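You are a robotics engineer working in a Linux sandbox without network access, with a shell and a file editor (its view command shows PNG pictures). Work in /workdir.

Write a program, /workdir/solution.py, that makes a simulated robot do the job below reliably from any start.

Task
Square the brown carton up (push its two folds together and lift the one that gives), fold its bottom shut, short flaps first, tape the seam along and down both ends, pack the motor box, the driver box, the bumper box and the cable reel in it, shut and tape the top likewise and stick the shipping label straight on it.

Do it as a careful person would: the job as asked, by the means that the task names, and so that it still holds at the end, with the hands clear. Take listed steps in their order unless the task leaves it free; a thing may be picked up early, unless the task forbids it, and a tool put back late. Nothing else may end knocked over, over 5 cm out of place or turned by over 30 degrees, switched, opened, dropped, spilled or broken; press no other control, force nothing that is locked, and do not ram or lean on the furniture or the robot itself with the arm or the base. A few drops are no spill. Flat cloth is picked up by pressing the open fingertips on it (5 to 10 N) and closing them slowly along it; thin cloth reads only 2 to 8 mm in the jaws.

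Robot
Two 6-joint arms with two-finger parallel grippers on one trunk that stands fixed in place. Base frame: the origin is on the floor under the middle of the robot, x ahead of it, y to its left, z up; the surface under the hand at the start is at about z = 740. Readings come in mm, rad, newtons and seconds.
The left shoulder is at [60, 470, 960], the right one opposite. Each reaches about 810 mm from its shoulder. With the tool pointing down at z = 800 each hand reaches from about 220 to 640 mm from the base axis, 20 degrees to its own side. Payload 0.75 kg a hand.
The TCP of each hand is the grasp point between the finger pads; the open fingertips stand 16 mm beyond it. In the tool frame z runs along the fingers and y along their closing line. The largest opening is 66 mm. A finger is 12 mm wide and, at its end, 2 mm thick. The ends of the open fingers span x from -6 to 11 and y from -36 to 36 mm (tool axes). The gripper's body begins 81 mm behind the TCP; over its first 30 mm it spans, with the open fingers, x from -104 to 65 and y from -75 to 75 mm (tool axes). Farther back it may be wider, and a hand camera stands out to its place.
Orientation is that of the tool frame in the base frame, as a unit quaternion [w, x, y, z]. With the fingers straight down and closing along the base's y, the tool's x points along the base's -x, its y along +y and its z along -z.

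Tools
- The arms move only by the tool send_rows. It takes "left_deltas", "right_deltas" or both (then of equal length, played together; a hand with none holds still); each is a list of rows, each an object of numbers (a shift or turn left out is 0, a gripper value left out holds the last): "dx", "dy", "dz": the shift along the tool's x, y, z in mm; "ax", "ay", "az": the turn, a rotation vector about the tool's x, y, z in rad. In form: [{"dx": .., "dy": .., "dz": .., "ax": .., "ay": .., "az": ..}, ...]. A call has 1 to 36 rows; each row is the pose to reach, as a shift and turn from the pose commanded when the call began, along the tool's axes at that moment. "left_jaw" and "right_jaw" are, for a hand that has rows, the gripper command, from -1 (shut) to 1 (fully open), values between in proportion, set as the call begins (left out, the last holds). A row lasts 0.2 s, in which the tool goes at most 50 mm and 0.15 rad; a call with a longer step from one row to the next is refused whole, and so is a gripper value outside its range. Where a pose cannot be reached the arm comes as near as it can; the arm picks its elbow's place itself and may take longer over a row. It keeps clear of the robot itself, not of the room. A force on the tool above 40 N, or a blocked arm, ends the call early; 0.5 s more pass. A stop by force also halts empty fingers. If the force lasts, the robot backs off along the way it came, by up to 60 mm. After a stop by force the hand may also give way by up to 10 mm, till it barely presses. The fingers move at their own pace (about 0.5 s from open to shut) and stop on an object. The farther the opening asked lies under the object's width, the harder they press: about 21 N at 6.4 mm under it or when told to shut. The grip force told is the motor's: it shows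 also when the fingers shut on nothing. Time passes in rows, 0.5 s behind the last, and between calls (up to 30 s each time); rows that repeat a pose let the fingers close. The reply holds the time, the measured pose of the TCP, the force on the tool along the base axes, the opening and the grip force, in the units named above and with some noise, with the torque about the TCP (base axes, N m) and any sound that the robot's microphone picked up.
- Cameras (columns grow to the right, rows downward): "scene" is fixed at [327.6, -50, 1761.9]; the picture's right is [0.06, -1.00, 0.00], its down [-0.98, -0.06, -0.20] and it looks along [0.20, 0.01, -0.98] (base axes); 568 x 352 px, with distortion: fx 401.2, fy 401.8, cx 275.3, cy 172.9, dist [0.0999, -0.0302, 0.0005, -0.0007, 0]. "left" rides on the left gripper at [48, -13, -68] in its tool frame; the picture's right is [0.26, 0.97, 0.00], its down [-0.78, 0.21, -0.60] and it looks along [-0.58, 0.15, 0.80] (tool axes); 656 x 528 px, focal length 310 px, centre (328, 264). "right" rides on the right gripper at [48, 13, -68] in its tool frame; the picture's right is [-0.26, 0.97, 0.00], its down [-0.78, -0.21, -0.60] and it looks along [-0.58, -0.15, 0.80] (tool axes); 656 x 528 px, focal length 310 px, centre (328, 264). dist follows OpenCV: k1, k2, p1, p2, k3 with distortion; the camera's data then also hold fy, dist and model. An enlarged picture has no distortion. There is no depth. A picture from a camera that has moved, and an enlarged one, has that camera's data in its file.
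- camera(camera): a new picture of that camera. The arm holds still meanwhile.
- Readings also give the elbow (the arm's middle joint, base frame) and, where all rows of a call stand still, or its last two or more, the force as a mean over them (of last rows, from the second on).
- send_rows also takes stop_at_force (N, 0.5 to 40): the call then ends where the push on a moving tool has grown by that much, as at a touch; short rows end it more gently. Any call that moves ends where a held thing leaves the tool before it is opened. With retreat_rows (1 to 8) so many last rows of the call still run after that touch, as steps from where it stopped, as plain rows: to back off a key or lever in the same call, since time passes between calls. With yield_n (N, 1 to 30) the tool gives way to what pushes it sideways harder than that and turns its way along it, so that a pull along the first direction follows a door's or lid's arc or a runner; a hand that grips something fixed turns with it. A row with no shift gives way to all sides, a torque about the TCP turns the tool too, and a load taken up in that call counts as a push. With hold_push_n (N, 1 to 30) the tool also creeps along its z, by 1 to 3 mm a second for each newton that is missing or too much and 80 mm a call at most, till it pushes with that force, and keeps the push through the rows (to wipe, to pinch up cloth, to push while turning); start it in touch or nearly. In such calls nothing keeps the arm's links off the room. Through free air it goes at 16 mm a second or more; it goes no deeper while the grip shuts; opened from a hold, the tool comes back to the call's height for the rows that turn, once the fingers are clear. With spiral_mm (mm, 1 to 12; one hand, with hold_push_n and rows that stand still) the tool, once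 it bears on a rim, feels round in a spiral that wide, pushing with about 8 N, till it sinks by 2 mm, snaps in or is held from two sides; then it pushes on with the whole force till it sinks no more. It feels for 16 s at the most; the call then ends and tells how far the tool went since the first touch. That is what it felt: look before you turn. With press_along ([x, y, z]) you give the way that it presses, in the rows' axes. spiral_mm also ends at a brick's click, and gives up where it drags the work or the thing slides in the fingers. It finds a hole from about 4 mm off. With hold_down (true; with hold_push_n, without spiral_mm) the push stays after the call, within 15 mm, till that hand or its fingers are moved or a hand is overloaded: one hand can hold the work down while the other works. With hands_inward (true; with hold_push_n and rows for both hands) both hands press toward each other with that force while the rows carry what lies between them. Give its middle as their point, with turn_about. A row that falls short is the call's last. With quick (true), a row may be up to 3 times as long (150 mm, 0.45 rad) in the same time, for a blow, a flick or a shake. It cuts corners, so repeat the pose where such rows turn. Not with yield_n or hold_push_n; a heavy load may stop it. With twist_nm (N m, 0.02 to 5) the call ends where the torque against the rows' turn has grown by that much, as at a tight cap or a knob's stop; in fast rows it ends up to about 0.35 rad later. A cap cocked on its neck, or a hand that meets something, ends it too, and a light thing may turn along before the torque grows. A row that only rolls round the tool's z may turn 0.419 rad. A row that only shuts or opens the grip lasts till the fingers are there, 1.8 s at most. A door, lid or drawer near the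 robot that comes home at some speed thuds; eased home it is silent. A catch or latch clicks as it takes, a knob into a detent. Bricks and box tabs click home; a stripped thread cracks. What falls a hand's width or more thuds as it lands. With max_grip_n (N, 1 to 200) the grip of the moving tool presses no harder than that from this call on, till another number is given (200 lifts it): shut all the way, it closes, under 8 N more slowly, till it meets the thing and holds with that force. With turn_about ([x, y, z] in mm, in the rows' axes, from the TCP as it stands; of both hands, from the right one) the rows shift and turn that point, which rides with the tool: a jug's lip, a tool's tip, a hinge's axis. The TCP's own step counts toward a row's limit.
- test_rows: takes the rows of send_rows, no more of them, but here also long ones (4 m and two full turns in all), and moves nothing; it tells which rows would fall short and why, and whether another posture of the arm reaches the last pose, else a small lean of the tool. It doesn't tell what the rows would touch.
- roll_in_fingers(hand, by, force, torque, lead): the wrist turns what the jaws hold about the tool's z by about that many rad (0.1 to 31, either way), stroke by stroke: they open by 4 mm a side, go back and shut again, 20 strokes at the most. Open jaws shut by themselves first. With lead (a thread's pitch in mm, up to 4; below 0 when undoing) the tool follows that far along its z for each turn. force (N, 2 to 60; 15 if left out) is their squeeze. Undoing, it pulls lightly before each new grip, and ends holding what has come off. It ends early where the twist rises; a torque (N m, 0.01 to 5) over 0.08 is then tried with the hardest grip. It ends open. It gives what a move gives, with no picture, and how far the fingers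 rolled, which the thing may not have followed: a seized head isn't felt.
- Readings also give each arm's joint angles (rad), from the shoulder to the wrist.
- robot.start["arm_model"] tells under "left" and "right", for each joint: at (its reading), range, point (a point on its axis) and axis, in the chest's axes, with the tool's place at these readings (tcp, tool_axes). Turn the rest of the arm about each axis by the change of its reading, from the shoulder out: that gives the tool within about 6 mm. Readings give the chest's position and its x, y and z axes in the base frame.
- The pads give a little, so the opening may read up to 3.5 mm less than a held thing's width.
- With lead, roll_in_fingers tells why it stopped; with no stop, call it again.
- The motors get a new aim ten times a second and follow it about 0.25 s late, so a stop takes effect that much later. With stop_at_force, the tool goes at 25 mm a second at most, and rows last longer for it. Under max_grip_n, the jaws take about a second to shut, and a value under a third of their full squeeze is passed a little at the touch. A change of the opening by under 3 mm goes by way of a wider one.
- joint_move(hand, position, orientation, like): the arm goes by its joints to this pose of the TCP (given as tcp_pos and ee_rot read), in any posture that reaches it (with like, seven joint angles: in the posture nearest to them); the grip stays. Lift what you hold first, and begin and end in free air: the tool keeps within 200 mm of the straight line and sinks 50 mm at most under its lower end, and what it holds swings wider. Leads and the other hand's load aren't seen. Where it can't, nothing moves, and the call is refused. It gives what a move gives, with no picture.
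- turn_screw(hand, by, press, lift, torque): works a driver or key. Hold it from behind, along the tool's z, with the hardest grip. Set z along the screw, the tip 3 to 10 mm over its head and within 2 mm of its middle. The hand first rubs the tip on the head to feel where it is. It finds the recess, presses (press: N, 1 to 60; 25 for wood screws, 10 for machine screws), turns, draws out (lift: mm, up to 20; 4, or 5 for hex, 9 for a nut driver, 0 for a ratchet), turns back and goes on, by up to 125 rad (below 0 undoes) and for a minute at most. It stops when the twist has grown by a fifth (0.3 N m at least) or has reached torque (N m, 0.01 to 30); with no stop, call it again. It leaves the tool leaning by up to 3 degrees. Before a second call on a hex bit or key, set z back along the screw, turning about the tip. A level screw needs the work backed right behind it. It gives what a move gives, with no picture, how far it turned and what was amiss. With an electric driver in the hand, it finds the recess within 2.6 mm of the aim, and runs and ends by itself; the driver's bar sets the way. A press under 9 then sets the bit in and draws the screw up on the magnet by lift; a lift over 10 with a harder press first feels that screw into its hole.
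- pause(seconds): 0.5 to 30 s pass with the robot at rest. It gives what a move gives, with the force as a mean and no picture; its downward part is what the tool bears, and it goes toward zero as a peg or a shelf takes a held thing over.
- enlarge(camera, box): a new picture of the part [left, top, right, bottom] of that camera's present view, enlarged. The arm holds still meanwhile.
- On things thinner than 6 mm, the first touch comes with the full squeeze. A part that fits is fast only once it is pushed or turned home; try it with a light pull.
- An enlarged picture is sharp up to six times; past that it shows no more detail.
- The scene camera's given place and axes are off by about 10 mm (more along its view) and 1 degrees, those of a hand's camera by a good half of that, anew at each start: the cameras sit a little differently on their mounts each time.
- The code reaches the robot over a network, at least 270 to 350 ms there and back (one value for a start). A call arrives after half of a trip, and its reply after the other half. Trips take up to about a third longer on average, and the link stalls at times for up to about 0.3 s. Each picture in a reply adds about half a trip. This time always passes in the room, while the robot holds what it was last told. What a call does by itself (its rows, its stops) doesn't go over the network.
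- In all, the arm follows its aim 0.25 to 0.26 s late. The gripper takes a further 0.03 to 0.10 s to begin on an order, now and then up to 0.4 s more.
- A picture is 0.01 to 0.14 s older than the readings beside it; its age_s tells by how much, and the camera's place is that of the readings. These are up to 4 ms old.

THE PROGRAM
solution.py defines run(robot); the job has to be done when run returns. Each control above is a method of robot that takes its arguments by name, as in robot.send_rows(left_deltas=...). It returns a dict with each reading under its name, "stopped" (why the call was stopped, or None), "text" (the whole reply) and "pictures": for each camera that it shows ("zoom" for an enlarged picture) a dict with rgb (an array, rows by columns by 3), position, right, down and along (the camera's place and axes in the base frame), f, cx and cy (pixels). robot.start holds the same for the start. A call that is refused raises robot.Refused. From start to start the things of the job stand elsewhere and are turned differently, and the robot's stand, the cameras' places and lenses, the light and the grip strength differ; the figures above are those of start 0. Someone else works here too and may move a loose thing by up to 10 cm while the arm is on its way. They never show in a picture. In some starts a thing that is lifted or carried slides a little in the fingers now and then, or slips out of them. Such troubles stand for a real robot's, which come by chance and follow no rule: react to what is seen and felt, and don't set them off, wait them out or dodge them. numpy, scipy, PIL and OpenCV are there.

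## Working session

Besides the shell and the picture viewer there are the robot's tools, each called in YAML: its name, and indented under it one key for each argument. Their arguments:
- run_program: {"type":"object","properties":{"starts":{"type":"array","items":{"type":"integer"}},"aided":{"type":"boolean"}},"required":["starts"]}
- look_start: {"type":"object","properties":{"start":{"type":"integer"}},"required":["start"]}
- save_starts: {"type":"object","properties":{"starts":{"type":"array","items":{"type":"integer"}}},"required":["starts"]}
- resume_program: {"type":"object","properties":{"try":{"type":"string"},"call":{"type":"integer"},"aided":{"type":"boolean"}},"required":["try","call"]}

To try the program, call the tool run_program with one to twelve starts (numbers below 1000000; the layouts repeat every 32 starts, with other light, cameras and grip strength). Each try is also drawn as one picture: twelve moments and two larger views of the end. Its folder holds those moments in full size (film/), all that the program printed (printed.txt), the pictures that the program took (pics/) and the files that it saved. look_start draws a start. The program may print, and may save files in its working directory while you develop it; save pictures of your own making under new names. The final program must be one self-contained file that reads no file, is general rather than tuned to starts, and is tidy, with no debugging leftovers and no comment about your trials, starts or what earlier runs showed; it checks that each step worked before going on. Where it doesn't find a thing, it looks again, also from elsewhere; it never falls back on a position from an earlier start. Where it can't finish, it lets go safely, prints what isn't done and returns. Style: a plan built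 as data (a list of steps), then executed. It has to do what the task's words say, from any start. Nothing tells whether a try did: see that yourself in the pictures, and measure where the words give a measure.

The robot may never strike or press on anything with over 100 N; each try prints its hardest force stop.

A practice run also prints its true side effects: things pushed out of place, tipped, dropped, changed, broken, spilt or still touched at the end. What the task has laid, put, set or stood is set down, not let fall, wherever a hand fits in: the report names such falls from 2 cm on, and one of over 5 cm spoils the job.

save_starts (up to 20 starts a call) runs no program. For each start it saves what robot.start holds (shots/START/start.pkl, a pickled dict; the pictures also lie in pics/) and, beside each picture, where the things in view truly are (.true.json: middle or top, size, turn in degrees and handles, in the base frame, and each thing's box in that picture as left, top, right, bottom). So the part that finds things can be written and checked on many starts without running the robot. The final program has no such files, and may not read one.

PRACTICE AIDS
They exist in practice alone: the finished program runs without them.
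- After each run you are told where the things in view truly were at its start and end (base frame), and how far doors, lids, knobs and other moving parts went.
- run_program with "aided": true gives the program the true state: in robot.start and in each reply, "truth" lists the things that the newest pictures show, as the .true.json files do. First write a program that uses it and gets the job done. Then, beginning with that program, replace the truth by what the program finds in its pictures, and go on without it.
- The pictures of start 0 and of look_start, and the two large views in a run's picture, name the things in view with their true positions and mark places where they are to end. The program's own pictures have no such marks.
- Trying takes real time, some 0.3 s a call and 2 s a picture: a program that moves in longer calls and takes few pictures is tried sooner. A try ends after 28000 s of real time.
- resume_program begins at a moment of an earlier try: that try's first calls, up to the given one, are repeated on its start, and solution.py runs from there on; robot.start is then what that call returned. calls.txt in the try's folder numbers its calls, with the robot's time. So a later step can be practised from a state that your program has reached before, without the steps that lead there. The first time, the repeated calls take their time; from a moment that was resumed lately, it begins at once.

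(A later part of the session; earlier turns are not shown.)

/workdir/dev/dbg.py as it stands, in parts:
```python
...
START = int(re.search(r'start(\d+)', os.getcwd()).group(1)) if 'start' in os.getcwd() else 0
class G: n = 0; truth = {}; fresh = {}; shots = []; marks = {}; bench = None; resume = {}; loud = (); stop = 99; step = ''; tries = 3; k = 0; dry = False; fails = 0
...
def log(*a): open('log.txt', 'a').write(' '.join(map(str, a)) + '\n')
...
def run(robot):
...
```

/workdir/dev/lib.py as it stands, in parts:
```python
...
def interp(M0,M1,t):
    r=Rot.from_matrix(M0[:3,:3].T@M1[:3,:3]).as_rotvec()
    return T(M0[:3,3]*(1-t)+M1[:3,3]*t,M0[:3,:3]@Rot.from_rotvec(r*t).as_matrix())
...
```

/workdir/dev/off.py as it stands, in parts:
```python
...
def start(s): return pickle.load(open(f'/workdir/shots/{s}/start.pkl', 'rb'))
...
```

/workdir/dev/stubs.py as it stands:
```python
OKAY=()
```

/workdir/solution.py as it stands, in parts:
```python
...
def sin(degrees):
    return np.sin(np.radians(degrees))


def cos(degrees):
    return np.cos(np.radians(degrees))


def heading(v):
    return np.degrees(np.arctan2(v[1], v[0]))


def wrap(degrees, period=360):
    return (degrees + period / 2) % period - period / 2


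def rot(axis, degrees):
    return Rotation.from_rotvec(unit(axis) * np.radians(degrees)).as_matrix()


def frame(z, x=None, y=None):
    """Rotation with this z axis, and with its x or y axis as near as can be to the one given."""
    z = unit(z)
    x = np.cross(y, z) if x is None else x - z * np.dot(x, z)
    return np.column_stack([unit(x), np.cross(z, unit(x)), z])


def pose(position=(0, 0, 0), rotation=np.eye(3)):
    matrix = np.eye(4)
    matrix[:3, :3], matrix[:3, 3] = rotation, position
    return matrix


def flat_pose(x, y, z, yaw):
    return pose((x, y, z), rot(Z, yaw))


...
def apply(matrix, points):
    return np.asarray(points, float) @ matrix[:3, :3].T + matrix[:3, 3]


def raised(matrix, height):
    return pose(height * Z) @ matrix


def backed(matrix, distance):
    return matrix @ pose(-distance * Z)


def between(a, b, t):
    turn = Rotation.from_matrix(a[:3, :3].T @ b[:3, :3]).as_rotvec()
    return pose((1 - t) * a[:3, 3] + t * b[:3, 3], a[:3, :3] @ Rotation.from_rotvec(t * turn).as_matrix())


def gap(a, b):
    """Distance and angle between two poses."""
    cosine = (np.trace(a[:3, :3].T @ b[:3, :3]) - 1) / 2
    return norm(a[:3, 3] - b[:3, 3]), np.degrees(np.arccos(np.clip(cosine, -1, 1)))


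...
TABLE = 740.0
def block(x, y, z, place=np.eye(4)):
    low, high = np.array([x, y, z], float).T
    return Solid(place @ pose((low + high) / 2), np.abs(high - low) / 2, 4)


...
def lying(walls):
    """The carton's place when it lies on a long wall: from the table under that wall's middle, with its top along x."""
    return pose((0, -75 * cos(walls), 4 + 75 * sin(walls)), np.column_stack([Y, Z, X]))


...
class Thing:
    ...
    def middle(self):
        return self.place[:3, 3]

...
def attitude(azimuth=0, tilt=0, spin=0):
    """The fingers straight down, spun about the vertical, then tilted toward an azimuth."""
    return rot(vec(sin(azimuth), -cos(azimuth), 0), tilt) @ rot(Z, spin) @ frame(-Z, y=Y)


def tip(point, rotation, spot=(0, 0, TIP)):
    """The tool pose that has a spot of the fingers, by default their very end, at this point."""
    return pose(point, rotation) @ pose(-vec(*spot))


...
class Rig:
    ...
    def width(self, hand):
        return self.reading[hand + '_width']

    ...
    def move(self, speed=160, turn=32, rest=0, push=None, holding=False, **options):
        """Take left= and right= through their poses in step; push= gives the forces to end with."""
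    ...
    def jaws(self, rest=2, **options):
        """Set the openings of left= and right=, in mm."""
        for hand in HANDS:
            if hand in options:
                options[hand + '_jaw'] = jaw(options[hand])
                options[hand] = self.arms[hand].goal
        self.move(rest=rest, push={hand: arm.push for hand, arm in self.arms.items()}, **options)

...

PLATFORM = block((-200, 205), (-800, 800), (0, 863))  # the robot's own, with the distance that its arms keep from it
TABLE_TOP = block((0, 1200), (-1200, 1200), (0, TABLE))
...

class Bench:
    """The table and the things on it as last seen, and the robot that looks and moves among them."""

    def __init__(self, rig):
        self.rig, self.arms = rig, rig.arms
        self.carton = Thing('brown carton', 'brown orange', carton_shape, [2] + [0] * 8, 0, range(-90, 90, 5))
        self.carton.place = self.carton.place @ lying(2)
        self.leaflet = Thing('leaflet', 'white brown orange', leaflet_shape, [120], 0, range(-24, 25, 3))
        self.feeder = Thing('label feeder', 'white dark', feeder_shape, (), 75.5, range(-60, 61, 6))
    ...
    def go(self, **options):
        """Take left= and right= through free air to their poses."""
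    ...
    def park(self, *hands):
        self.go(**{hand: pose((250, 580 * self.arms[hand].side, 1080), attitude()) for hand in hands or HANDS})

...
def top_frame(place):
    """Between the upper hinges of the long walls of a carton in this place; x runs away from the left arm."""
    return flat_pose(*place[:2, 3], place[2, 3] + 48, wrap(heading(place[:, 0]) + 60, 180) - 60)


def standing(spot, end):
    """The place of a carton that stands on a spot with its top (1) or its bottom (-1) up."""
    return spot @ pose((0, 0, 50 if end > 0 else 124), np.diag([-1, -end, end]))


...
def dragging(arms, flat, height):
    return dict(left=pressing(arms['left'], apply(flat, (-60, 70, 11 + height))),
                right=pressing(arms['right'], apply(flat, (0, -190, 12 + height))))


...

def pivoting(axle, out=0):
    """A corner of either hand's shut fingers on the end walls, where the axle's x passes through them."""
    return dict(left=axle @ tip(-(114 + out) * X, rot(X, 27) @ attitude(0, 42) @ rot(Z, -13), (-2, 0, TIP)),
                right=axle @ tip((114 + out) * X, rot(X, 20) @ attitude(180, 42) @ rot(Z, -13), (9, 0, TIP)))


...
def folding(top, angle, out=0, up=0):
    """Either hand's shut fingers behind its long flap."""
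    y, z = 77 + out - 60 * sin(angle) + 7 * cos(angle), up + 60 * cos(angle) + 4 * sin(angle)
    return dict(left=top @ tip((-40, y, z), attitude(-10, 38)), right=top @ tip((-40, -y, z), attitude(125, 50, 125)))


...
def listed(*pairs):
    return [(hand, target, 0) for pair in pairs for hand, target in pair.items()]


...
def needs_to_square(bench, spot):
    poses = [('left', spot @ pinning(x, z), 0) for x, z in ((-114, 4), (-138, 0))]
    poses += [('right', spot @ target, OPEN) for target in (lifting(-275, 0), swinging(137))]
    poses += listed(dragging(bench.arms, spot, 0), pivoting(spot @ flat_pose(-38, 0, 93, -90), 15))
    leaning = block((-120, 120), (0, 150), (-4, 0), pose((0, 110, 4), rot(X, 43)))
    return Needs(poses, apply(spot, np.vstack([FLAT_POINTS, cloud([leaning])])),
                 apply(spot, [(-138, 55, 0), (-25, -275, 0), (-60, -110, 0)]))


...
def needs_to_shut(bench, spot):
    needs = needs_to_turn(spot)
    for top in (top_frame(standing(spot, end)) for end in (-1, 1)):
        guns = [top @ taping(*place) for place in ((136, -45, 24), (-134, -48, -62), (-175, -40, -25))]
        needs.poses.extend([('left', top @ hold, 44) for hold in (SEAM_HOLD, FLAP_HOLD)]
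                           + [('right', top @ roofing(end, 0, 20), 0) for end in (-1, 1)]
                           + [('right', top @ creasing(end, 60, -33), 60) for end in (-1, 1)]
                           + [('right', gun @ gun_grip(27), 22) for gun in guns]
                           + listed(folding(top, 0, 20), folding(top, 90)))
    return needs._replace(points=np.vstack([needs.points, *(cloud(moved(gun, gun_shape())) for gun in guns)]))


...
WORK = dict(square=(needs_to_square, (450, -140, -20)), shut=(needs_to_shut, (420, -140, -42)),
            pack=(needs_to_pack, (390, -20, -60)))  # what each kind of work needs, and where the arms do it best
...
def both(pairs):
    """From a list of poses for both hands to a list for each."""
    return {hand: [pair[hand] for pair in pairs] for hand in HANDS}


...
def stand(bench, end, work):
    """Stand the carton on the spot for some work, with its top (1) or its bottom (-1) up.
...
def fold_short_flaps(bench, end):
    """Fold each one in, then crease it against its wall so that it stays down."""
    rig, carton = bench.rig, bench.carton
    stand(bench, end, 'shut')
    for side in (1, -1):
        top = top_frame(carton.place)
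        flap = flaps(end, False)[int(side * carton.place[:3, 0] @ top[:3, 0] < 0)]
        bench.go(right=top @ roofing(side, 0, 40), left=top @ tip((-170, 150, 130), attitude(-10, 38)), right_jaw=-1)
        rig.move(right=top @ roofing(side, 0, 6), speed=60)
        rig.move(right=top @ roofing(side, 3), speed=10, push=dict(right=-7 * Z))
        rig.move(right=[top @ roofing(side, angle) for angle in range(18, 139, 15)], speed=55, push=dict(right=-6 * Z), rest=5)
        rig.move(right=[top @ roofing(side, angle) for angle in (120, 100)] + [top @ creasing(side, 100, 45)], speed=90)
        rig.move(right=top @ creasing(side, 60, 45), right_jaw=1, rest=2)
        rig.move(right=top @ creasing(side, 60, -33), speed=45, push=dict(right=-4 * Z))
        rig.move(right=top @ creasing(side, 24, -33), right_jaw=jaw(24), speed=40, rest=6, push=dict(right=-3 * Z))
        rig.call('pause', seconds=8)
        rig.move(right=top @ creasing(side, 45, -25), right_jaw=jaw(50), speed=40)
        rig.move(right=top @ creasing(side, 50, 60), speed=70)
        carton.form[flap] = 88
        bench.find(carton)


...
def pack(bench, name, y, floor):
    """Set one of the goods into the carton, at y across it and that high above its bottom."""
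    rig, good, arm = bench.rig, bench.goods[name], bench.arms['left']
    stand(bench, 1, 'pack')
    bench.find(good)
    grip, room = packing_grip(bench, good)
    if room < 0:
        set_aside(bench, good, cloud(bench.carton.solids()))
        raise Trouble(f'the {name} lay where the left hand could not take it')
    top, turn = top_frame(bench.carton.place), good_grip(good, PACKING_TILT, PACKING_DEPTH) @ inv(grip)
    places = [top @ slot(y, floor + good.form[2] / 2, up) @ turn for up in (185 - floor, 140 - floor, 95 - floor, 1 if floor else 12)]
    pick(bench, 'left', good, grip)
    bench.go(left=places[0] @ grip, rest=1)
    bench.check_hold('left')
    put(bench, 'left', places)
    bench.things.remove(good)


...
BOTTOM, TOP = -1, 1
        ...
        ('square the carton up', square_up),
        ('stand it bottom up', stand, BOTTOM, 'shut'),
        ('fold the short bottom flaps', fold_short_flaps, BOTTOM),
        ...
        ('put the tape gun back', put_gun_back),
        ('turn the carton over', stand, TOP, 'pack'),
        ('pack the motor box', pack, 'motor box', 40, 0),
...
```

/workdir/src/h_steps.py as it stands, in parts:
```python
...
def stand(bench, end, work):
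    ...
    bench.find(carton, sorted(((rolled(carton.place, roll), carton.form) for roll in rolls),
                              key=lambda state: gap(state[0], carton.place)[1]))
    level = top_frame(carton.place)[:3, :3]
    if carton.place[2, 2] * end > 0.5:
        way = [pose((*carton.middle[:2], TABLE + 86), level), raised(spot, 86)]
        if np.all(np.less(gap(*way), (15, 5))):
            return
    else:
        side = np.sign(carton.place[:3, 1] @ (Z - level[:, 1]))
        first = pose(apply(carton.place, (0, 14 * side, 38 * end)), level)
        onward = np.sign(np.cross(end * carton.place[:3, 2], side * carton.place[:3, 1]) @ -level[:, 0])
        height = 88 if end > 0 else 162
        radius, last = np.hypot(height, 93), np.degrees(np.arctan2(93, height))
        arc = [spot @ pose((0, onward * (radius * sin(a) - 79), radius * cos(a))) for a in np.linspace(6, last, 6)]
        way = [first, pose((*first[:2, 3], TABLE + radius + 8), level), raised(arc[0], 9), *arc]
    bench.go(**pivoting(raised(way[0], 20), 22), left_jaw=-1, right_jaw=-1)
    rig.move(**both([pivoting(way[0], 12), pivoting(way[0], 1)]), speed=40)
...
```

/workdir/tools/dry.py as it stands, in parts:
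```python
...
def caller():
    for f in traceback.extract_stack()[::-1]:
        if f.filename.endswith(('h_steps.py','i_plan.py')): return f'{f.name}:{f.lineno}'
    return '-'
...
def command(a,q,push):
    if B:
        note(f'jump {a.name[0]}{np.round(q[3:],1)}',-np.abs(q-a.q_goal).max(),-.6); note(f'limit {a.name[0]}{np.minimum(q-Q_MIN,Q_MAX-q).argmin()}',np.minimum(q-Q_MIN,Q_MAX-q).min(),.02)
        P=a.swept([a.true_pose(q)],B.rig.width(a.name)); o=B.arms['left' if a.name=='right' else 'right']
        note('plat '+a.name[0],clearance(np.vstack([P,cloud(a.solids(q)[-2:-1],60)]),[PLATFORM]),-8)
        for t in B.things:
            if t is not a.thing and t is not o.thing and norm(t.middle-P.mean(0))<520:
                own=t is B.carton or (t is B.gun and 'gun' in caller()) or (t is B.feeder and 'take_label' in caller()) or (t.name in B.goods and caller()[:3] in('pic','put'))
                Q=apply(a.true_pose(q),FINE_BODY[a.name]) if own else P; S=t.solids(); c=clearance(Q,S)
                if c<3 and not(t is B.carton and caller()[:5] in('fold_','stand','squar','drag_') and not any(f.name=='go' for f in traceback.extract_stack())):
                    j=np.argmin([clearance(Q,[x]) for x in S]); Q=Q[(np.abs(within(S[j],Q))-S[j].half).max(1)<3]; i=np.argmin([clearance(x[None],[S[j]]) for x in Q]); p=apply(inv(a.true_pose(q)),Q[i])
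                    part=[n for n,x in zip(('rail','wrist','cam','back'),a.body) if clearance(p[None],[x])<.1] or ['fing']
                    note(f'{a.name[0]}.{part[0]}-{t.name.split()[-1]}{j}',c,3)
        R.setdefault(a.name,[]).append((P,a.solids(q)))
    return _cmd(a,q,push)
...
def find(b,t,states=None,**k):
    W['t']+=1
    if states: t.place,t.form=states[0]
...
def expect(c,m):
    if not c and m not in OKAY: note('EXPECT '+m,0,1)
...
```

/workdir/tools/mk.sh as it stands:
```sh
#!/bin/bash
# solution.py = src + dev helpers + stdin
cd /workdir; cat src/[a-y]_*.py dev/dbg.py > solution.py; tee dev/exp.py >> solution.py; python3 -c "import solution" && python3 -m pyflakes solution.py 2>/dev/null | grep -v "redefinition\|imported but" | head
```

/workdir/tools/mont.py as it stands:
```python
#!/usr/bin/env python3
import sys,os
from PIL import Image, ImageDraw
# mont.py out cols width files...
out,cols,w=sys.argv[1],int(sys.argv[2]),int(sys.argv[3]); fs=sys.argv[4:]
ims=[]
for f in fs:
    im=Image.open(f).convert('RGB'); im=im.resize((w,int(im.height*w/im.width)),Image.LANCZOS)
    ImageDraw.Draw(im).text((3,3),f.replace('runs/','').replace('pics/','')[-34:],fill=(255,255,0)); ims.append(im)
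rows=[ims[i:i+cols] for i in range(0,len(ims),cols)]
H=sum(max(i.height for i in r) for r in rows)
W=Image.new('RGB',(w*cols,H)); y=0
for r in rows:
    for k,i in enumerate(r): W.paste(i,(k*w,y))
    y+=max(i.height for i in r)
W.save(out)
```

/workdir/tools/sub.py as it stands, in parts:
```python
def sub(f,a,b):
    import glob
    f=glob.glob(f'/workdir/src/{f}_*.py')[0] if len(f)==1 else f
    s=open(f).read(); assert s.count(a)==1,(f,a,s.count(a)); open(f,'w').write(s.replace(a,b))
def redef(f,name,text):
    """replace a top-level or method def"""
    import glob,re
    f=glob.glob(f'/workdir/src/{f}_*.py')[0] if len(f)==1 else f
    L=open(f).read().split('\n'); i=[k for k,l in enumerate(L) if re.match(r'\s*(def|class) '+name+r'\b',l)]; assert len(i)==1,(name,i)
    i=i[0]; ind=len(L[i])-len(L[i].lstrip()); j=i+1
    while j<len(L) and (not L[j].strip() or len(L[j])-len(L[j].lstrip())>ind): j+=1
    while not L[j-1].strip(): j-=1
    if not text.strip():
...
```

```bash
cd /workdir
python3 - <<'E'
exec(open('tools/sub.py').read())
sub('f','block((-200, 205), (-800, 800), (0, 863))','block((-200, 185), (-800, 800), (0, 843))')
sub('g','np.diag([-1, -end, end])','np.diag([1, end, end])')
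sub('g','''def pivoting(''','''def pinching(place):
    """On the bottom flap that is uppermost in the lying carton. At first it is bent up a little, for the wrist's sake."""
    bend = np.interp(-place[2, 2], (0, 0.2), (10, 0))
    return place @ pose((0, 77, -102), rot(X, bend)) @ tip(8 * Z, frame((sin(22), 0, cos(22)), y=-Y))


def tipping(start, spot):
    """The carton's places from where it lies or stands, rolling up over its edge, to standing bottom up on a spot."""
    first, yaw = np.degrees(np.arcsin(np.clip(-start[2, 2], -1, 1))), heading(start[:, 0])
    for t in np.linspace(0, 1, 26):
        angle, up = np.interp(t, (0, 0.6), (first, 90)), np.interp(t, (0.2, 0.35, 0.92, 1), (0, 20, 20, 0))
        x, y = between(start, spot, np.interp(t, (0.3 * sin(first), 0.6), (0, 1)))[:2, 3]
        turn = wrap(heading(spot[:, 0]) - yaw) * np.interp(t, (0.3, 0.92), (0, 1))
        yield pose((x, y, TABLE + 79 * cos(angle) + 124 * sin(angle) + up), rot(Z, yaw + turn) @ rot(X, 90 + angle))


def pivoting(''')
sub('g',"    poses += listed(dragging(bench.arms, spot, 0), pivoting(spot @ flat_pose(-38, 0, 93, -90), 15))\n",
"    poses += [('right', backed(pinching(spot @ lying(90)), back), 33) for back in (0, 50)] + listed(dragging(bench.arms, spot, 0))\n")
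sub('g',"                           + listed(folding(top, 0, 20), folding(top, 90)))\n","                           + listed(folding(top, 0, 20), folding(top, 90)))\n    needs.poses.append(('right', backed(pinching(standing(spot, -1)), 40), 33))\n")
redef('h','rolled','''
def find_square(bench, *rolls):
    """Find the squared carton. It may stand top up (0) or bottom up (180), or lie on a long wall (90, -90)."""
    carton = bench.carton
    under = flat_pose(*carton.middle[:2], TABLE, heading(carton.place[:, 0]))
    bench.find(carton, [(under @ pose({0: 50, 90: 79, 180: 124}[abs(roll)] * Z, rot(X, roll)), carton.form) for roll in rolls])


def stands(bench, end, work):
    tops = top_frame(bench.carton.place), top_frame(standing(bench.spots[work], end))
    return np.all(np.less(gap(*tops), (15, 5)))


def stand_up(bench):
    """Take the open carton by a flap and stand it, bottom up, where it is to be shut."""
    rig, carton = bench.rig, bench.carton
    find_square(bench, 90, 180)
    way = list(tipping(carton.place, bench.spots['shut']))
    bench.go(left=resting(bench.arms['left']), right=backed(pinching(way[0]), 50), right_jaw=0)
    rig.move(right=pinching(way[0]), speed=70)
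    rig.jaws(right=0, rest=3)
    expect(1.2 < rig.width('right') < 6, 'the fingers have missed the flap')
    rig.move(right=list(map(pinching, way)), speed=100, rest=1)
    rig.jaws(right=30)
    rig.move(right=backed(pinching(way[-1]), 50))
    carton.place = way[-1]
    find_square(bench, 180, 90)
    expect(stands(bench, -1, 'shut'), 'the carton does not stand on its spot')
''')
redef('h','stand','''
def shift(bench, end, work):
    """Stand the taped carton on the spot for some work, with its top (1) or its bottom (-1) up.

    It is held between two fingertips, near its top, so that it turns top up by its own weight when it is lifted.
    """
    rig, carton, spot = bench.rig, bench.carton, bench.spots[work]
    find_square(bench, *((0,) if carton.place[2, 2] > 0.5 else (180, 90, -90, 0)))
    if stands(bench, end, work):
        return
    level = top_frame(carton.place)[:3, :3]
    if carton.place[2, 2] * end > 0.5:
        way = [pose((*carton.middle[:2], TABLE + 80), level), raised(spot, 80)]
    else:
        side = np.sign(carton.place[:3, 1] @ (Z + level[:, 1]))
        first = pose(apply(carton.place, (0, 14 * side, 38)), level)
        onward = np.sign(np.cross(carton.place[:3, 2], side * carton.place[:3, 1]) @ level[:, 0])
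        arc = [spot @ pose((0, onward * (128 * sin(angle) - 79), 128 * cos(angle))) for angle in np.linspace(6, 46.6, 6)]
        way = [first, pose((*first[:2, 3], TABLE + 150), level), raised(arc[0], 20), *arc]
    bench.go(**pivoting(raised(way[0], 20), 22), left_jaw=-1, right_jaw=-1)
    rig.move(**both([pivoting(way[0], 12), pivoting(way[0], 1)]), speed=40)
    for a, b in zip(way[:1] + way, way):
        for axle in [between(a, b, t) for t in np.linspace(0, 1, 2 + int(gap(a, b)[1] / 10))[1:]]:
            rig.move(**pivoting(axle), speed=60, turn=20, rest=3 * (a is b), push=dict(left=8 * axle[:3, 0], right=-8 * axle[:3, 0]))
    rig.move(**pivoting(way[-1], 1), speed=2, rest=1)
    rig.move(**pivoting(raised(way[-1], 10), 25), speed=50)
    carton.place = standing(spot, end)
    find_square(bench, 0, 90, -90, 180)
    expect(stands(bench, end, work), 'the carton does not stand on its spot')
''')
sub('h',"    stand(bench, end, 'shut')\n","    if end > 0:\n        shift(bench, end, 'shut')\n")
sub('h',"    stand(bench, 1, 'pack')\n","    shift(bench, 1, 'pack')\n")
sub('i',"stand, BOTTOM, 'shut')","stand_up)")
sub('i',"stand, TOP, 'pack')","shift, TOP, 'pack')")
sub('f',"{hand: pose((250, 580 * self.arms[hand].side, 1080), attitude()) for","{hand: resting(self.arms[hand]) for")
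sub('f',"class Bench:","def resting(arm):\n    return pose((250, 580 * arm.side, 1080), attitude())\n\n\nclass Bench:")
sub('tools/dry.py',"('fold_','stand',","('fold_','stand','shift',")
sub('tools/dry.py',"-np.abs(q-a.q_goal).max(),-.6)","-np.abs(q-a.q_goal).max(),-1)")
sub('tools/dry.py',"else 0)\n","else 3 if 'stand_up' in caller() else 0)\n")
sub('tools/dry.py',"c,3)","c,2)")
E
sed -n '/^def main/,$p' runs/055_start10/solution.py | head -32; grep -v '^ *$' runs/055_start10/printed.txt | cut -c1-170
```

```text
def main(robot):
    b=Dev(robot,prev=('050_start10',147)); F=face(b.mem['K'])
    def P(y,z,out=0):
        return dict(left=F@tip((-116-out,y,z-172),rot(Z,12)@hand(0,48,0),(-2,0,16)),right=F@tip((116+out,y,z-172),rot(Z,-12)@frame(vec(-cos(55),0,-sin(55)),y=Y),(9,0,16)))
    def go(L,f,**k):
        ps=[P(*l) for l in L]; d=F[:3,0]*f
        b.move(**{h:[p[h] for p in ps] for h in HANDS},push=dict(left=d,right=-d),**k)
    print(P(0,0)['left'][:3,0],P(0,0)['right'][:3,0])
    go([(0,107,14),(-35,92,12)],0,left_jaw=-1,right_jaw=-1,speed=60,tag='out'); go([(-35,92,-1)],0,speed=20); go([(-35,92,-2)],8,speed=2,rest=3,tag='squeeze'); look(b)
    for y,z in ((-30,105),(-20,120),(-10,135),(0,150),(0,170)):
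        go([(y,z,-2)],8,speed=30,tag=f'up{z}'); K=look(b)
    b.call('pause',seconds=3); look(b)
    for y,z in ((-25,150),(-10,140),(15,134),(35,120),(40,105),(40,82)):
        go([(y,z,-2)],8,speed=30,tag=f'dn{z}'); K=look(b)
    go([(40,82,-2)],0,rest=4); go([(40,82,25)],0,speed=40); go([(40,200,40)],0); look(b)
[-0.6  0.3 -0.7] [-0.6  0.6  0.6]
[148 t=352] out |l p[288 -87 842] e[-0.5 0.5 0.7] F[-1 8 2] w0.0 |r p[522 -250 840] e[-0.5 1. 0.4] F[12 3 -2] w0.0
[150 t=356] squeeze |l p[301 -97 842] e[1. -1.2 1.2] F[-10 16 2] w0.0 |r p[509 -242 842] e[-1.7 0.3 1.8] F[18 -3 -2] w0.0
   K [427.5, -136.8, 864.0] x [0.82, -0.57, -0.0] z [-0.0, 0.0, -1.0] th 88.2 lB90 bB90 rB90 fB90 
[152 t=358] up105 |l p[304 -90 854] e[1.5 1.6 -0.2] F[-4 -5 -3] w0.0 |r p[512 -239 856] e[-2.3 -0.2 3.5] F[3 -5 -4] w0.0
   K [433.2, -127.4, 871.4] x [0.83, -0.56, -0.01] z [-0.06, -0.07, -1.0] th 88.2 lB90 bB90 rB90 fB90 
[154 t=360] up120 |l p[311 -82 869] e[2.1 1.7 -0.2] F[-4 -6 -3] w0.0 |r p[517 -231 867] e[-3. -0.6 -0.5] F[-6 -8 0] w0.0
   K [440.2, -118.3, 879.8] x [0.83, -0.56, -0.04] z [-0.13, -0.13, -0.98] th 88.2 lB90 bB90 rB90 fB90 
[156 t=362] up135 |l p[315 -75 885] e[0.7 0.3 0.7] F[-4 -6 -3] w0.0 |r p[522 -224 882] e[-2.7 -1.7 -0.7] F[-6 -8 -1] w0.0
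   K [446.5, -108.0, 887.2] x [0.83, -0.55, -0.05] z [-0.22, -0.25, -0.94] th 88.2 lB90 bB90 rB90 fB90 
[158 t=364] up150 |l p[321 -67 900] e[1.3 -0.1 0.3] F[-4 -4 -3] w0.0 |r p[529 -215 897] e[-2.3 -1.2 -1. ] F[-6 -9 0] w0.0
   K [453.4, -98.2, 890.9] x [0.83, -0.56, -0.05] z [-0.33, -0.42, -0.84] th 88.2 lB90 bB90 rB90 
[160 t=366] up170 |l p[321 -67 921] e[1.1 0.2 2. ] F[-8 5 -4] w0.0 |r p[529 -214 920] e[-1.4 -0.3 2.5] F[4 -6 -4] w0.0
   K [427.1, -131.2, 858.2] x [0.81, -0.59, -0.07] z [-0.51, -0.75, 0.43] th 88.2 lB90 bB90 rB90 fB90 
   K [427.1, -131.2, 860.1] x [0.81, -0.58, -0.07] z [-0.5, -0.75, 0.43] th 88.2 lB90 bB90 rB90 fB90 
[164 t=373] dn150 |l p[306 -88 898] e[0.5 -0.3 -0.7] F[-8 13 0] w0.0 |r p[515 -234 900] e[-1.9 0.4 1.6] F[18 0 -1] w0.0
   K [414.3, -150.4, 838.0] x [0.81, -0.58, -0.06] z [-0.51, -0.76, 0.4] th 88.2 lB90 bB90 rB90 fB90 
[166 t=375] dn140 |l p[315 -75 891] e[0.6 0.7 1.4] F[-5 -5 -2] w0.0 |r p[523 -222 889] e[-2.5 -0. 0.6] F[-6 -8 -1] w0.0
   K [421.8, -142.2, 833.7] x [0.8, -0.6, -0.02] z [-0.53, -0.72, 0.44] th 88.2 lB90 bB90 rB90 fB90 
[168 t=377] dn134 |l p[329 -56 888] e[0.2 -1.7 4.4] F[-4 -4 -1] w0.0 |r p[537 -202 883] e[-2. -0.8 0.7] F[-7 -10 0] w0.0
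   K [431.9, -130.4, 831.8] x [0.8, -0.6, 0.0] z [-0.49, -0.66, 0.57] th 88.2 lB90 bB90 rB90 fB90 
[169 t=377] STOP dn120 |l p[329 -56 888] e[-11.1 -18.2 18.4] F[-4 -4 -1] w0.0 |r p[537 -202 883] e[-11.1 -14. 11.9] F[-7 -10 0] w0.0
ed=30,tag=f'dn{z}'); K=look(b)
  File "solution.py", line 492, in go
    b.move(**{h:[p[h] for p in ps] for h in HANDS},push=dict(left=d,right=-d),**k)
  File "solution.py", line 407, in move
    try: Rig.move(s, **k)
  File "solution.py", line 288, in move
    wanted = arm.command(arm.solve(arm.goal, arm.q_goal), arm.push)
  File "solution.py", line 427, in solve
    q = _solve(self, target, near, wrist_up)
  File "solution.py", line 170, in solve
    raise Trouble(f'the {self.name} arm cannot reach {np.round(target[:3, 3])}')
<run_path>.Trouble: the right arm cannot reach [ 549. -188.  871.]
```

```bash
cd /workdir; python3 - <<'E'
exec(open('tools/sub.py').read())
sub('h','(Z + level[:, 1])','(Z - level[:, 1])')
sub('h','onward = np.sign(np.cross(carton.place[:3, 2], side * carton.place[:3, 1]) @ level[:, 0])','onward = side * np.sign(carton.place[:3, 0] @ level[:, 0])')
sub('h','pose((*first[:2, 3], TABLE + 150), level), raised(arc[0], 20)','pose((*first[:2, 3], TABLE + 145), level) @ pose(-24 * Y), raised(arc[0], 15)')
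E
(python3 tools/dry.py 10 0 1 2 3 4 5 6 > /tmp/d1.txt &  python3 tools/dry.py 7 8 9 11 20 26 27 31 > /tmp/d2.txt; wait); cat /tmp/d1.txt /tmp/d2.txt | cut -c1-600
```

```text
10 t=752 n=240 
0 t=782 n=249 
1 t=716 n=230 
2 t=763 n=243 l.wrist-carton5@take_label:416 -0.17; l.wrist-carton5@take_label:417 -0.17
3 t=761 n=241 l.fing-feeder0@set_aside:115 0.29
4 t=705 n=223 TROUBLE the driver box lay where the left hand could not take it@pack the driver box pack:399 0
5 t=781 n=248 
6 t=766 n=247 plat r@take_gun:317 -16; plat r@take_gun:318 -16; plat r@put_gun_back:379 -14; plat r@put_gun_back:381 -14; plat r@put_gun_back:382 -12; TROUBLE the bumper box lay where the left hand could not take it@pack the bumper box pack:399 0
7 t=758 n=241 
8 t=704 n=227 
9 t=1000 n=322 EXPECT goods are left in the way@clear_the_way:137 0; TROUBLE the bumper box lay where the left hand could not take it@pack the bumper box pack:399 0
11 t=691 n=219 EXPECT goods are left in the way@clear_the_way:137 0; TROUBLE the cable reel lay where the left hand could not take it@pack the cable reel pack:399 0
20 t=768 n=246 
26 t=746 n=240 l.fing-feeder0@pick:83 0.27
27 t=748 n=239 
31 t=743 n=240 l.fing-feeder0@pick:83 0.27
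```

```bash
cd /workdir; tools/mk.sh <<'E'
G.tries = 1
G.resume = {10: ('056', 4)}
E
cat > tools/lg.sh <<'E'
#!/bin/bash
# lg.sh START from [to] : log of the newest run of that start between steps
cd /workdir; R=$(ls -d runs/${N:-*}_start$1 | tail -1); echo $R
sed -n "/^== $2 /,/^== ${3:-99} /p" $R/log.txt | grep -v "${V:-PIC}" | cut -c1-${W:-190}
E
cat > tools/pp.sh <<'E'
#!/bin/bash
# pp.sh START cols width pic numbers (as in log) : montage
cd /workdir; R=$(ls -d runs/${N:-*}_start$1 | tail -1); C=$2; W=$3; shift 3
python3 - $R $C $W "$@" <<'P'
import sys,glob,os,pickle,subprocess
R,C,W,*K=sys.argv[1:]; n=sum('PIC' in l for l in open(R+'/log.txt'))
F=sorted((f for f in glob.glob(R+'/pics/*.png') if '/000_' not in f),key=lambda f:int(os.path.basename(f).split('_')[0]))[-n:]
subprocess.run(['tools/mont.py','v/a.png',C,W]+[F[int(k)-(int(k)>0)] for k in K])
P
E
chmod +x tools/*.sh
```

```text
(no output)
```

resume_program:
  try: "056_start10"
  call: 76
  aided: true

```text
start 10: the program ran to its end; ended at 269 s after 36 calls; force stops 0; side effects: none; picture: runs/057_start10/film.png
truly, at the start (base frame, mm): brown carton middle [470.0, -125.0, 742.0], turned -90.0 degrees; motor box middle [311.0, 81.0, 759.0], turned -171.0 degrees; brown carton inside top [428.0, -125.0, 818.0], turned -90.0 degrees; driver box middle [320.0, 238.0, 751.0], turned 98.0 degrees; bumper box middle [414.0, 36.0, 756.0], turned -30.0 degrees; cable reel middle [467.0, 207.0, 757.0], turned -19.0 degrees; shipping label middle [600.0, 100.0, 815.0], turned -90.0 degrees; brown carton left bottom flap middle [388.0, -90.0, 748.0], turned to 0.0 degrees (shut 90.0, open 0.0); brown carton front bottom flap middle [384.0, -125.0, 742.0], turned to 0.0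 degrees (shut 90.0, open 0.0); brown carton back bottom flap middle [384.0, -275.0, 751.0], turned to 0.0 degrees (shut 90.0, open 0.0); brown carton left wall middle [470.0, -90.0, 748.0], turned to 2.0 degrees (shut 90.0, open 0.0); brown carton back wall middle [470.0, -275.0, 751.0], turned to 178.0 degrees (shut 90.0, open 0.0); label feeder middle [626.0, 100.0, 777.0], turned -90.0 degrees; brown carton left top flap middle [552.0, -90.0, 748.0], turned to 0.0 degrees (shut 90.0, open 0.0); brown carton front top flap middle [556.0, -125.0, 742.0], turned to 0.0 degrees (shut 90.0, open 0.0); brown carton back top flap middle [556.0, -275.0, 751.0], turned to 0.0 degrees (shut 90.0, open 0.0)
truly, at the end (base frame, mm): brown carton middle [534.0, -127.0, 864.0], turned 132.0 degrees; motor box middle [322.0, 344.0, 759.0], turned -27.0 degrees; brown carton inside top [477.0, -178.0, 906.0], turned 132.0 degrees; driver box middle [320.0, 238.0, 751.0], turned 98.0 degrees; bumper box middle [403.0, 307.0, 756.0], turned 18.0 degrees; cable reel middle [467.0, 207.0, 757.0], turned -19.0 degrees; shipping label middle [600.0, 100.0, 815.0], turned -90.0 degrees; brown carton back bottom flap middle [417.0, -229.0, 950.0], turned to -1.5 degrees (shut 90.0, open 0.0); red tape gun middle [504.0, -513.0, 769.0], turned 5.0 degrees; brown carton back wall middle [418.0, -228.0, 864.0], turned to 91.0 degrees (shut 90.0, open 0.0)
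truly, parts that move: brown carton left bottom flap turns from 90 (shut) to 0 (open) degrees: 0 at the start, 0 to 140.8 on the way, 76 at the end; brown carton front bottom flap turns from 90 (shut) to 0 (open) degrees: 0 at the start, -0.1 to 0.3 on the way, 0.1 at the end; brown carton back bottom flap turns from 90 (shut) to 0 (open) degrees: 0 at the start, -4.2 to 0.3 on the way, -1.5 at the end; brown carton left wall turns from 90 (shut) to 0 (open) degrees: 2 at the start, 2 to 135 on the way, 89 at the end; brown carton back wall turns from 90 (shut) to 0 (open) degrees: 178 at the start, 45 to 178 on the way, 91 at the end; brown carton left top flap turns from 90 (shut) to 0 (open) degrees: 0 at the start, 0 to 0 on the way, -0 at the end; brown carton front top flap turns from 90 (shut) to 0 (open) degrees: 0 at the start, 0 to 12.8 on the way, 1.5 at the end; brown carton back top flap turns from 90 (shut) to 0 (open) degrees: 0 at the start, -10.6 to 0.5 on the way, -4.8 at the end
```

```bash
cd /workdir; tools/lg.sh 10 4; ls runs/057_start10/film; for r in 037 038; do sed -n '/^def main/,$p' runs/${r}_start10/solution.py | head -24; done
```

```text
runs/057_start10
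== 4 stand it bottom up call 76 t=166
   SEEN scene 0.93 brown carton [499,-167,819] h62 [92,1,-4,3,-4,1,0,0,0] ERR [-2.5,-1.9,0.3] 0.1deg z[0.9,-0.5,-0.0] true [92,0,0,0,0,-99,0,0,-99]
  [79 t=177] stand_up:1348 |l [250,578,1080] e[-0.3,-2.4,0.2] F[3,0,2] w0 |r [351,-117,905] e[-0.3,-0.9,0.2] F[1,1,2] w33
  [80 t=179] stand_up:1349 |r [402,-121,898] e[0.9,0.1,0.4] F[-2,-5,3] w33
  [81 t=181] stand_up:1350 |r [403,-118,900] e[2.7,2.8,3.2] F[-1,-1,4] w3
  [83 t=192] stand_up:1352 |r [365,-194,973] e[0.6,-0.3,0.2] F[0,1,4] w2
  [84 t=194] stand_up:1353 |r [364,-193,973] e[0.2,0.6,0.2] F[1,2,0] w30
  [85 t=195] stand_up:1354 |r [351,-181,1021] e[0.5,0.1,1.7] F[0,0,-3] w30
   SEEN scene 0.87 brown carton [422,-141,864] h-42 [89,0,-2,1,0,0,0,0,1] ERR [-1.9,-2.2,-0.0] 0.0deg z[0.0,0.0,-1.0] true [89,0,0,0,0,-99,0,0,-99]
== 5 fold the short bottom flaps call 86 t=195
  [87 t=200] fold_short_flaps:1403 |l [389,89,1053] e[-1.5,-2.6,-1.4] F[-4,4,-3] w0 |r [525,-214,1027] e[1.5,-0.2,-0.0] F[2,0,3] w0
  [88 t=202] fold_short_flaps:1404 |r [525,-215,993] e[1.4,-0.7,0.3] F[0,0,2] w0
  [89 t=203] fold_short_flaps:1405 |r [523,-215,987] e[2.6,-3.6,0.7] F[4,1,11] w0
  [90 t=209] fold_short_flaps:1406 |r [482,-178,881] e[-3.8,2.7,-3.8] F[0,1,4] w0
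  [91 t=211] fold_short_flaps:1407 |r [479,-174,971] e[0.5,0.5,2.6] F[-1,1,-4] w0
  [92 t=212] fold_short_flaps:1408 |r [496,-189,968] e[2.3,-1.1,-0.5] F[-8,-4,-2] w66
  [93 t=215] fold_short_flaps:1409 |r [495,-188,891] e[1.0,0.1,0.6] F[1,1,6] w66
  [94 t=217] fold_short_flaps:1410 |r [503,-198,888] e[-4.1,1.7,-2.2] F[-5,-2,1] w24
  [96 t=227] fold_short_flaps:1412 |r [500,-192,903] e[0.9,0.5,4.5] F[7,4,0] w50
  [97 t=230] fold_short_flaps:1413 |r [498,-192,986] e[0.4,-0.6,3.0] F[0,0,-4] w50
   SEEN scene 0.83 brown carton [479,-185,864] h-47 [88,83,-1,-1,2,0,-2,-2,3] ERR [2.9,-3.0,-0.0] 0.2deg z[0.0,0.0,-1.0] true [87,76,0,0,0,0,-99,-99,1]
  [99 t=232] fold_short_flaps:1403 |l [469,48,1053] e[1.6,-1.7,-1.6] F[-7,7,-3] w0 |r [404,-83,1027] e[-1.0,2.2,0.6] F[1,1,2] w0
  [100 t=234] fold_short_flaps:1404 |r [406,-83,993] e[0.5,2.4,0.1] F[1,0,2] w0
  [101 t=236] fold_short_flaps:1405 |r [406,-83,991] e[-2.6,5.6,3.8] F[2,3,14] w0
  [102 t=241] fold_short_flaps:1406 |r [441,-126,884] e[1.5,-3.3,-1.3] F[2,0,4] w0
  [103 t=243] fold_short_flaps:1407 |r [446,-129,971] e[0.4,0.2,2.7] F[-1,0,-2] w0
  [104 t=244] fold_short_flaps:1408 |r [431,-113,973] e[-0.6,2.1,4.7] F[4,3,-2] w66
  [105 t=247] fold_short_flaps:1409 |r [440,-103,925] e[8.2,11.4,34.2] F[1,0,28] w66
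  [106 t=250] fold_short_flaps:1410 |r [429,-92,925] e[9.3,10.1,34.4] F[0,-2,25] w24
  [108 t=260] fold_short_flaps:1412 |r [432,-101,927] e[5.0,8.6,28.8] F[-1,0,10] w50
  [109 t=262] fold_short_flaps:1413 |r [427,-110,986] e[-1.4,1.5,2.9] F[-1,0,-4] w50
   SEEN scene 0.88 brown carton [475,-179,864] h-48 [89,82,-1,87,1,0,-1,0,3] ERR [-1.3,-1.6,-0.0] 0.1deg z[-0.0,-0.0,-1.0] true [89,76,-2,73,0,-99,-99,0,2]
== 6 fold the long bottom flaps call 110 t=262
FAILED the left arm cannot reach [ 523.  -68. 1005.]
  [111 t=264] withdraw:1600 |l [469,48,1081] e[1.2,-1.2,-4.0] F[-4,6,-4] w0 |r [428,-111,1016] e[-0.5,0.6,2.6] F[-1,0,-3] w50
  [112 t=269] withdraw:1601 |l [250,581,1082] e[-0.2,0.9,2.0] F[3,1,2] w0 |r [250,-578,1081] e[-0.1,1.9,1.1] F[3,-1,3] w50
stopped at 6 call 112
00_0s.png
01_20s.png
02_31s.png
03_49s.png
04_75s.png
05_96s.png
06_108s.png
07_130s.png
08_162s.png
09_200s.png
10_226s.png
11_269s.png
def main(robot):
    b=Dev(robot,prev=('034_start10',66)); F=face(b.mem['K'])
    def S(s,w,z): return F@tip((s*(114-w/2),18,z-4),rot(X,16)@hand(0,0,90))
    for s,w in ((-1,22),(1,14)):
        b.travel(right=S(s,60,50),right_jaw=1); b.move(right=S(s,60,-30),speed=40,push=dict(right=-4*Z),tag='down')
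        for v in (50,35,w): b.move(right=S(s,v,-33),right_jaw=v/33-1,speed=40,push=dict(right=-4*Z),tag=f'w{v}')
        look(b); b.call('pause',seconds=8)
        b.move(right=S(s,45,-25),right_jaw=.5,speed=40); b.move(right=S(s,50,60),speed=60); F=face(look(b))
def main(robot):
    b=Dev(robot,prev=('034_start10',66)); F=face(b.mem['K'])
    def S(s,w,z): return F@tip((s*(114-w/2),18,z-4),rot(X,16)@hand(0,0,90))
    for s,w in ((-1,25),(1,20)):
        b.travel(right=S(s,60,50),right_jaw=1); b.move(right=S(s,60,-33),speed=40,push=dict(right=-4*Z))
        b.move(right=S(s,w,-33),right_jaw=w/33-1,speed=40,rest=6,push=dict(right=-3*Z),tag=f'w{w}')
        look(b); b.call('pause',seconds=6)
        b.move(right=S(s,45,-25),right_jaw=.5,speed=40); b.move(right=S(s,50,60),speed=60); F=face(look(b))
    b.move(right=S(1,50,110))
    def S(s,a,out=0): return F@tip((-40,s*(77+out-60*sin(a)+7*cos(a)),60*cos(a)+4*sin(a)),hand(-10,38,0) if s>0 else hand(125,50,125))
    b.travel(left=raised(S(1,0,20),40),right=raised(S(-1,0,20),40),left_jaw=-1,right_jaw=-1); b.move(left=S(1,0,12),right=S(-1,0,12),tag='out')
    a0=0
    for a1,t in ((25,0),(55,0),(90,4),(50,0)):
        A=np.linspace(a0,a1,6); f=7*min(1,a1/40)*(a1>a0); a0=a1
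        b.move(left=[S(1,a) for a in A],right=[S(-1,a) for a in A],speed=40,push={h:F[:3,:3]@vec(0,-s*cos(a1),-sin(a1))*f for h,s in(('left',1),('right',-1))},tag=f'a{a1}')
        if t: b.call('pause',seconds=t)
        K=look(b)
    b.move(left=raised(S(1,50),50),right=raised(S(-1,50,20),50)); F=face(K)
    L=lambda z: F@tip((-75,0,z),hand(0,38,0))
    G=flat_pose(504,-513,769,5)@pose((36.5,9.5,0))
    grip=pose((-78,-26,-2),frame(lean(0,25),y=Y)); b.mem['grip']=grip; b.mem['G']=G
    b.travel(right=raised(backed(G@grip,90),150)); b.travel(right=backed(G@grip,90),left=L(70),left_jaw=.35,right_jaw=1); b.view('left')
    b.move(left=L(30),speed=40); b.move(left=L(4),speed=20,push=dict(left=-15*Z),tag='hold'); look(b); b.view('left')
    b.move(right=G@grip,speed=60,tag='at'); b.jaws(right=0,rest=4,tag='shut')
```

```bash
cd /workdir; sed -n '/^def main/,$p' runs/034_start10/solution.py | head -24; grep -v '^ *$' runs/034_start10/printed.txt | cut -c1-130; grep -v '^ *$' runs/038_start10/printed.txt | cut -c1-130 | head -16; tools/mont.py v/a.png 2 600 runs/057_start10/film/09* runs/057_start10/film/10*
```

```text
def main(robot):
    b=Dev(robot,prev=('033_start10',39)); F=face(b.mem['K'])
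    def S(s,a,up=0):
        ln=np.interp(a,(45,110),(30,0)); R=rot(X,16)@rot(Y,-s*ln)@hand(0,0,90); be=max(a,24+ln)
        i=76*sin(a)-22*sin(be)-3*cos(be); z=76*cos(a)-22*cos(be)+3*sin(be)
        return F@tip((s*(112-i),18,z-4+up),R)
    for s,seq in((1,((45,0),(90,6),(25,0),(138,8),(70,0))),(-1,((138,12),(70,0)))):
        b.travel(right=S(s,0,45),right_jaw=-1); b.move(right=S(s,0,6),speed=60); b.move(right=S(s,3),speed=10,push=dict(right=-7*Z),tag='on')
        a0=3
        for a1,t in seq:
            A=np.linspace(a0,a1,10); f=-6*Z*(a1>a0); a0=a1
            b.move(right=[S(s,a) for a in A],speed=50,push=dict(right=f),tag=f'a{a1}')
            if t: b.call('pause',seconds=t)
            look(b)
        b.move(right=S(s,70,90)); F=face(look(b))
[42 t=92] on |r p[527 -217 988] e[3.5 -5. 0.8] F[2 1 10] w0.0
[43 t=95] a45 |r p[487 -182 965] e[1.8 -2.3 0.3] F[2 0 6] w0.0
   K [422.2, -146.8, 864.0] x [0.77, -0.64, -0.0] z [-0.0, -0.0, -1.0] th 88.4 lB47 
[45 t=98] a90 |r p[475 -177 923] e[1.3 -6.4 -3.4] F[-1 -2 5] w0.0
   K [420.5, -145.7, 864.0] x [0.77, -0.64, -0.0] z [-0.0, 0.0, -1.0] th 89.7 lB98 
[48 t=109] a25 |r p[502 -193 983] e[0.3 0.3 3. ] F[-1 0 -3] w0.0
   K [418.4, -144.0, 864.0] x [0.77, -0.64, -0.0] z [-0.0, -0.0, -1.0] th 87.7 lB57 
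[50 t=114] a138 |r p[483 -179 882] e[-4.6 3.2 -3. ] F[-1 2 4] w0.0
   K [433.3, -154.0, 864.0] x [0.75, -0.66, 0.0] z [0.0, -0.0, -1.0] th 87.1 lB131 
[53 t=126] a70 |r p[475 -173 944] e[-0.9 -1.1 0.2] F[1 1 -4] w0.0
   K [440.0, -157.7, 864.0] x [0.75, -0.66, 0.0] z [-0.0, -0.0, -1.0] th 87.4 lB79 
   K [440.0, -157.7, 864.0] x [0.75, -0.66, 0.0] z [-0.0, -0.0, -1.0] th 87.4 lB79 
[59 t=134] on |r p[358 -67 988] e[-1.3 1.4 1.3] F[-1 2 8] w0.0
[60 t=139] a138 |r p[396 -104 883] e[2.1 -5.3 -2.6] F[1 0 5] w0.0
   K [434.5, -150.9, 864.0] x [0.76, -0.66, -0.0] z [0.0, 0.0, -1.0] th 87.5 lB78 rB135 
[63 t=155] a70 |r p[406 -109 944] e[0.1 0. -0.2] F[-6 -3 -1] w0.0
   K [429.5, -143.4, 864.0] x [0.75, -0.66, 0.0] z [0.0, -0.0, -1.0] th 87.5 lB78 rB81 
   K [429.5, -143.4, 864.0] x [0.75, -0.66, 0.0] z [0.0, -0.0, -1.0] th 87.5 lB78 rB81 
[70 t=165] w25 |r p[363 -65 891] e[0.6 0.8 0.7] F[2 1 1] w26.0
   K [430.5, -139.5, 864.4] x [0.76, -0.65, -0.01] z [-0.0, 0.0, -1.0] th 87.4 lB78 rB148 
   K [428.5, -135.9, 864.0] x [0.76, -0.65, 0.0] z [-0.0, -0.0, -1.0] th 87.4 lB78 rB88 
[78 t=185] w20 |r p[516 -187 899] e[-0.9 5.5 8.2] F[-7 -2 0] w21.0
   K [424.3, -136.7, 864.0] x [0.79, -0.62, 0.0] z [0.0, 0.0, -1.0] th 87.8 lB147 rB88 
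   K [425.7, -137.0, 864.0] x [0.79, -0.62, -0.0] z [-0.0, -0.0, -1.0] th 87.8 lB89 rB88 
[86 t=202] out |l p[446 -30 987] e[-0.4 -0.6 2.2] F[1 -1 3] w0.0 |r p[336 -202 992] e[1.9 -1.3 9.7] F[1 -1 3] w0.0
[87 t=204] a25 |l p[425 -57 982] e[2. 2.6 1.1] F[-3 14 1] w0.0 |r p[362 -173 987] e[4.3 -2.5 8.9] F[-8 -8 0] w0.0
   K [427.5, -137.5, 864.0] x [0.82, -0.57, -0.0] z [0.0, 0.0, -1.0] th 87.4 lB89 bB21 rB88 fB19 
[89 t=206] a55 |l p[417 -74 965] e[9.6 6.4 2.8] F[2 10 4] w0.0 |r p[377 -150 968] e[3.3 -0.7 7.6] F[-7 -8 4] w0.0
   K [427.0, -138.2, 864.0] x [0.82, -0.57, -0.0] z [0.0, 0.0, -1.0] th 87.4 lB89 bB51 rB89 fB45 
[91 t=209] a90 |l p[412 -82 931] e[13.8 9.5 2.6] F[5 -2 9] w0.0 |r p[385 -138 934] e[2.4 -0.1 8. ] F[-3 -2 5] w0.0
   K [426.0, -138.5, 864.0] x [0.82, -0.58, 0.0] z [0.0, -0.0, -1.0] th 88.3 lB90 bB86 rB90 fB90 
[94 t=217] a50 |l p[410 -78 971] e[0.4 -0.7 4.3] F[0 -1 -2] w0.0 |r p[372 -151 974] e[0.7 1.8 10.6] F[6 3 -1] w0.0
   K [424.5, -139.0, 864.0] x [0.82, -0.57, -0.0] z [-0.0, -0.0, -1.0] th 88.5 lB89 bB49 bT2 rB88 fB52 
[101 t=230] hold |l p[356 -88 929] e[0.8 2.9 0.5] F[4 -6 18] w43.7
```

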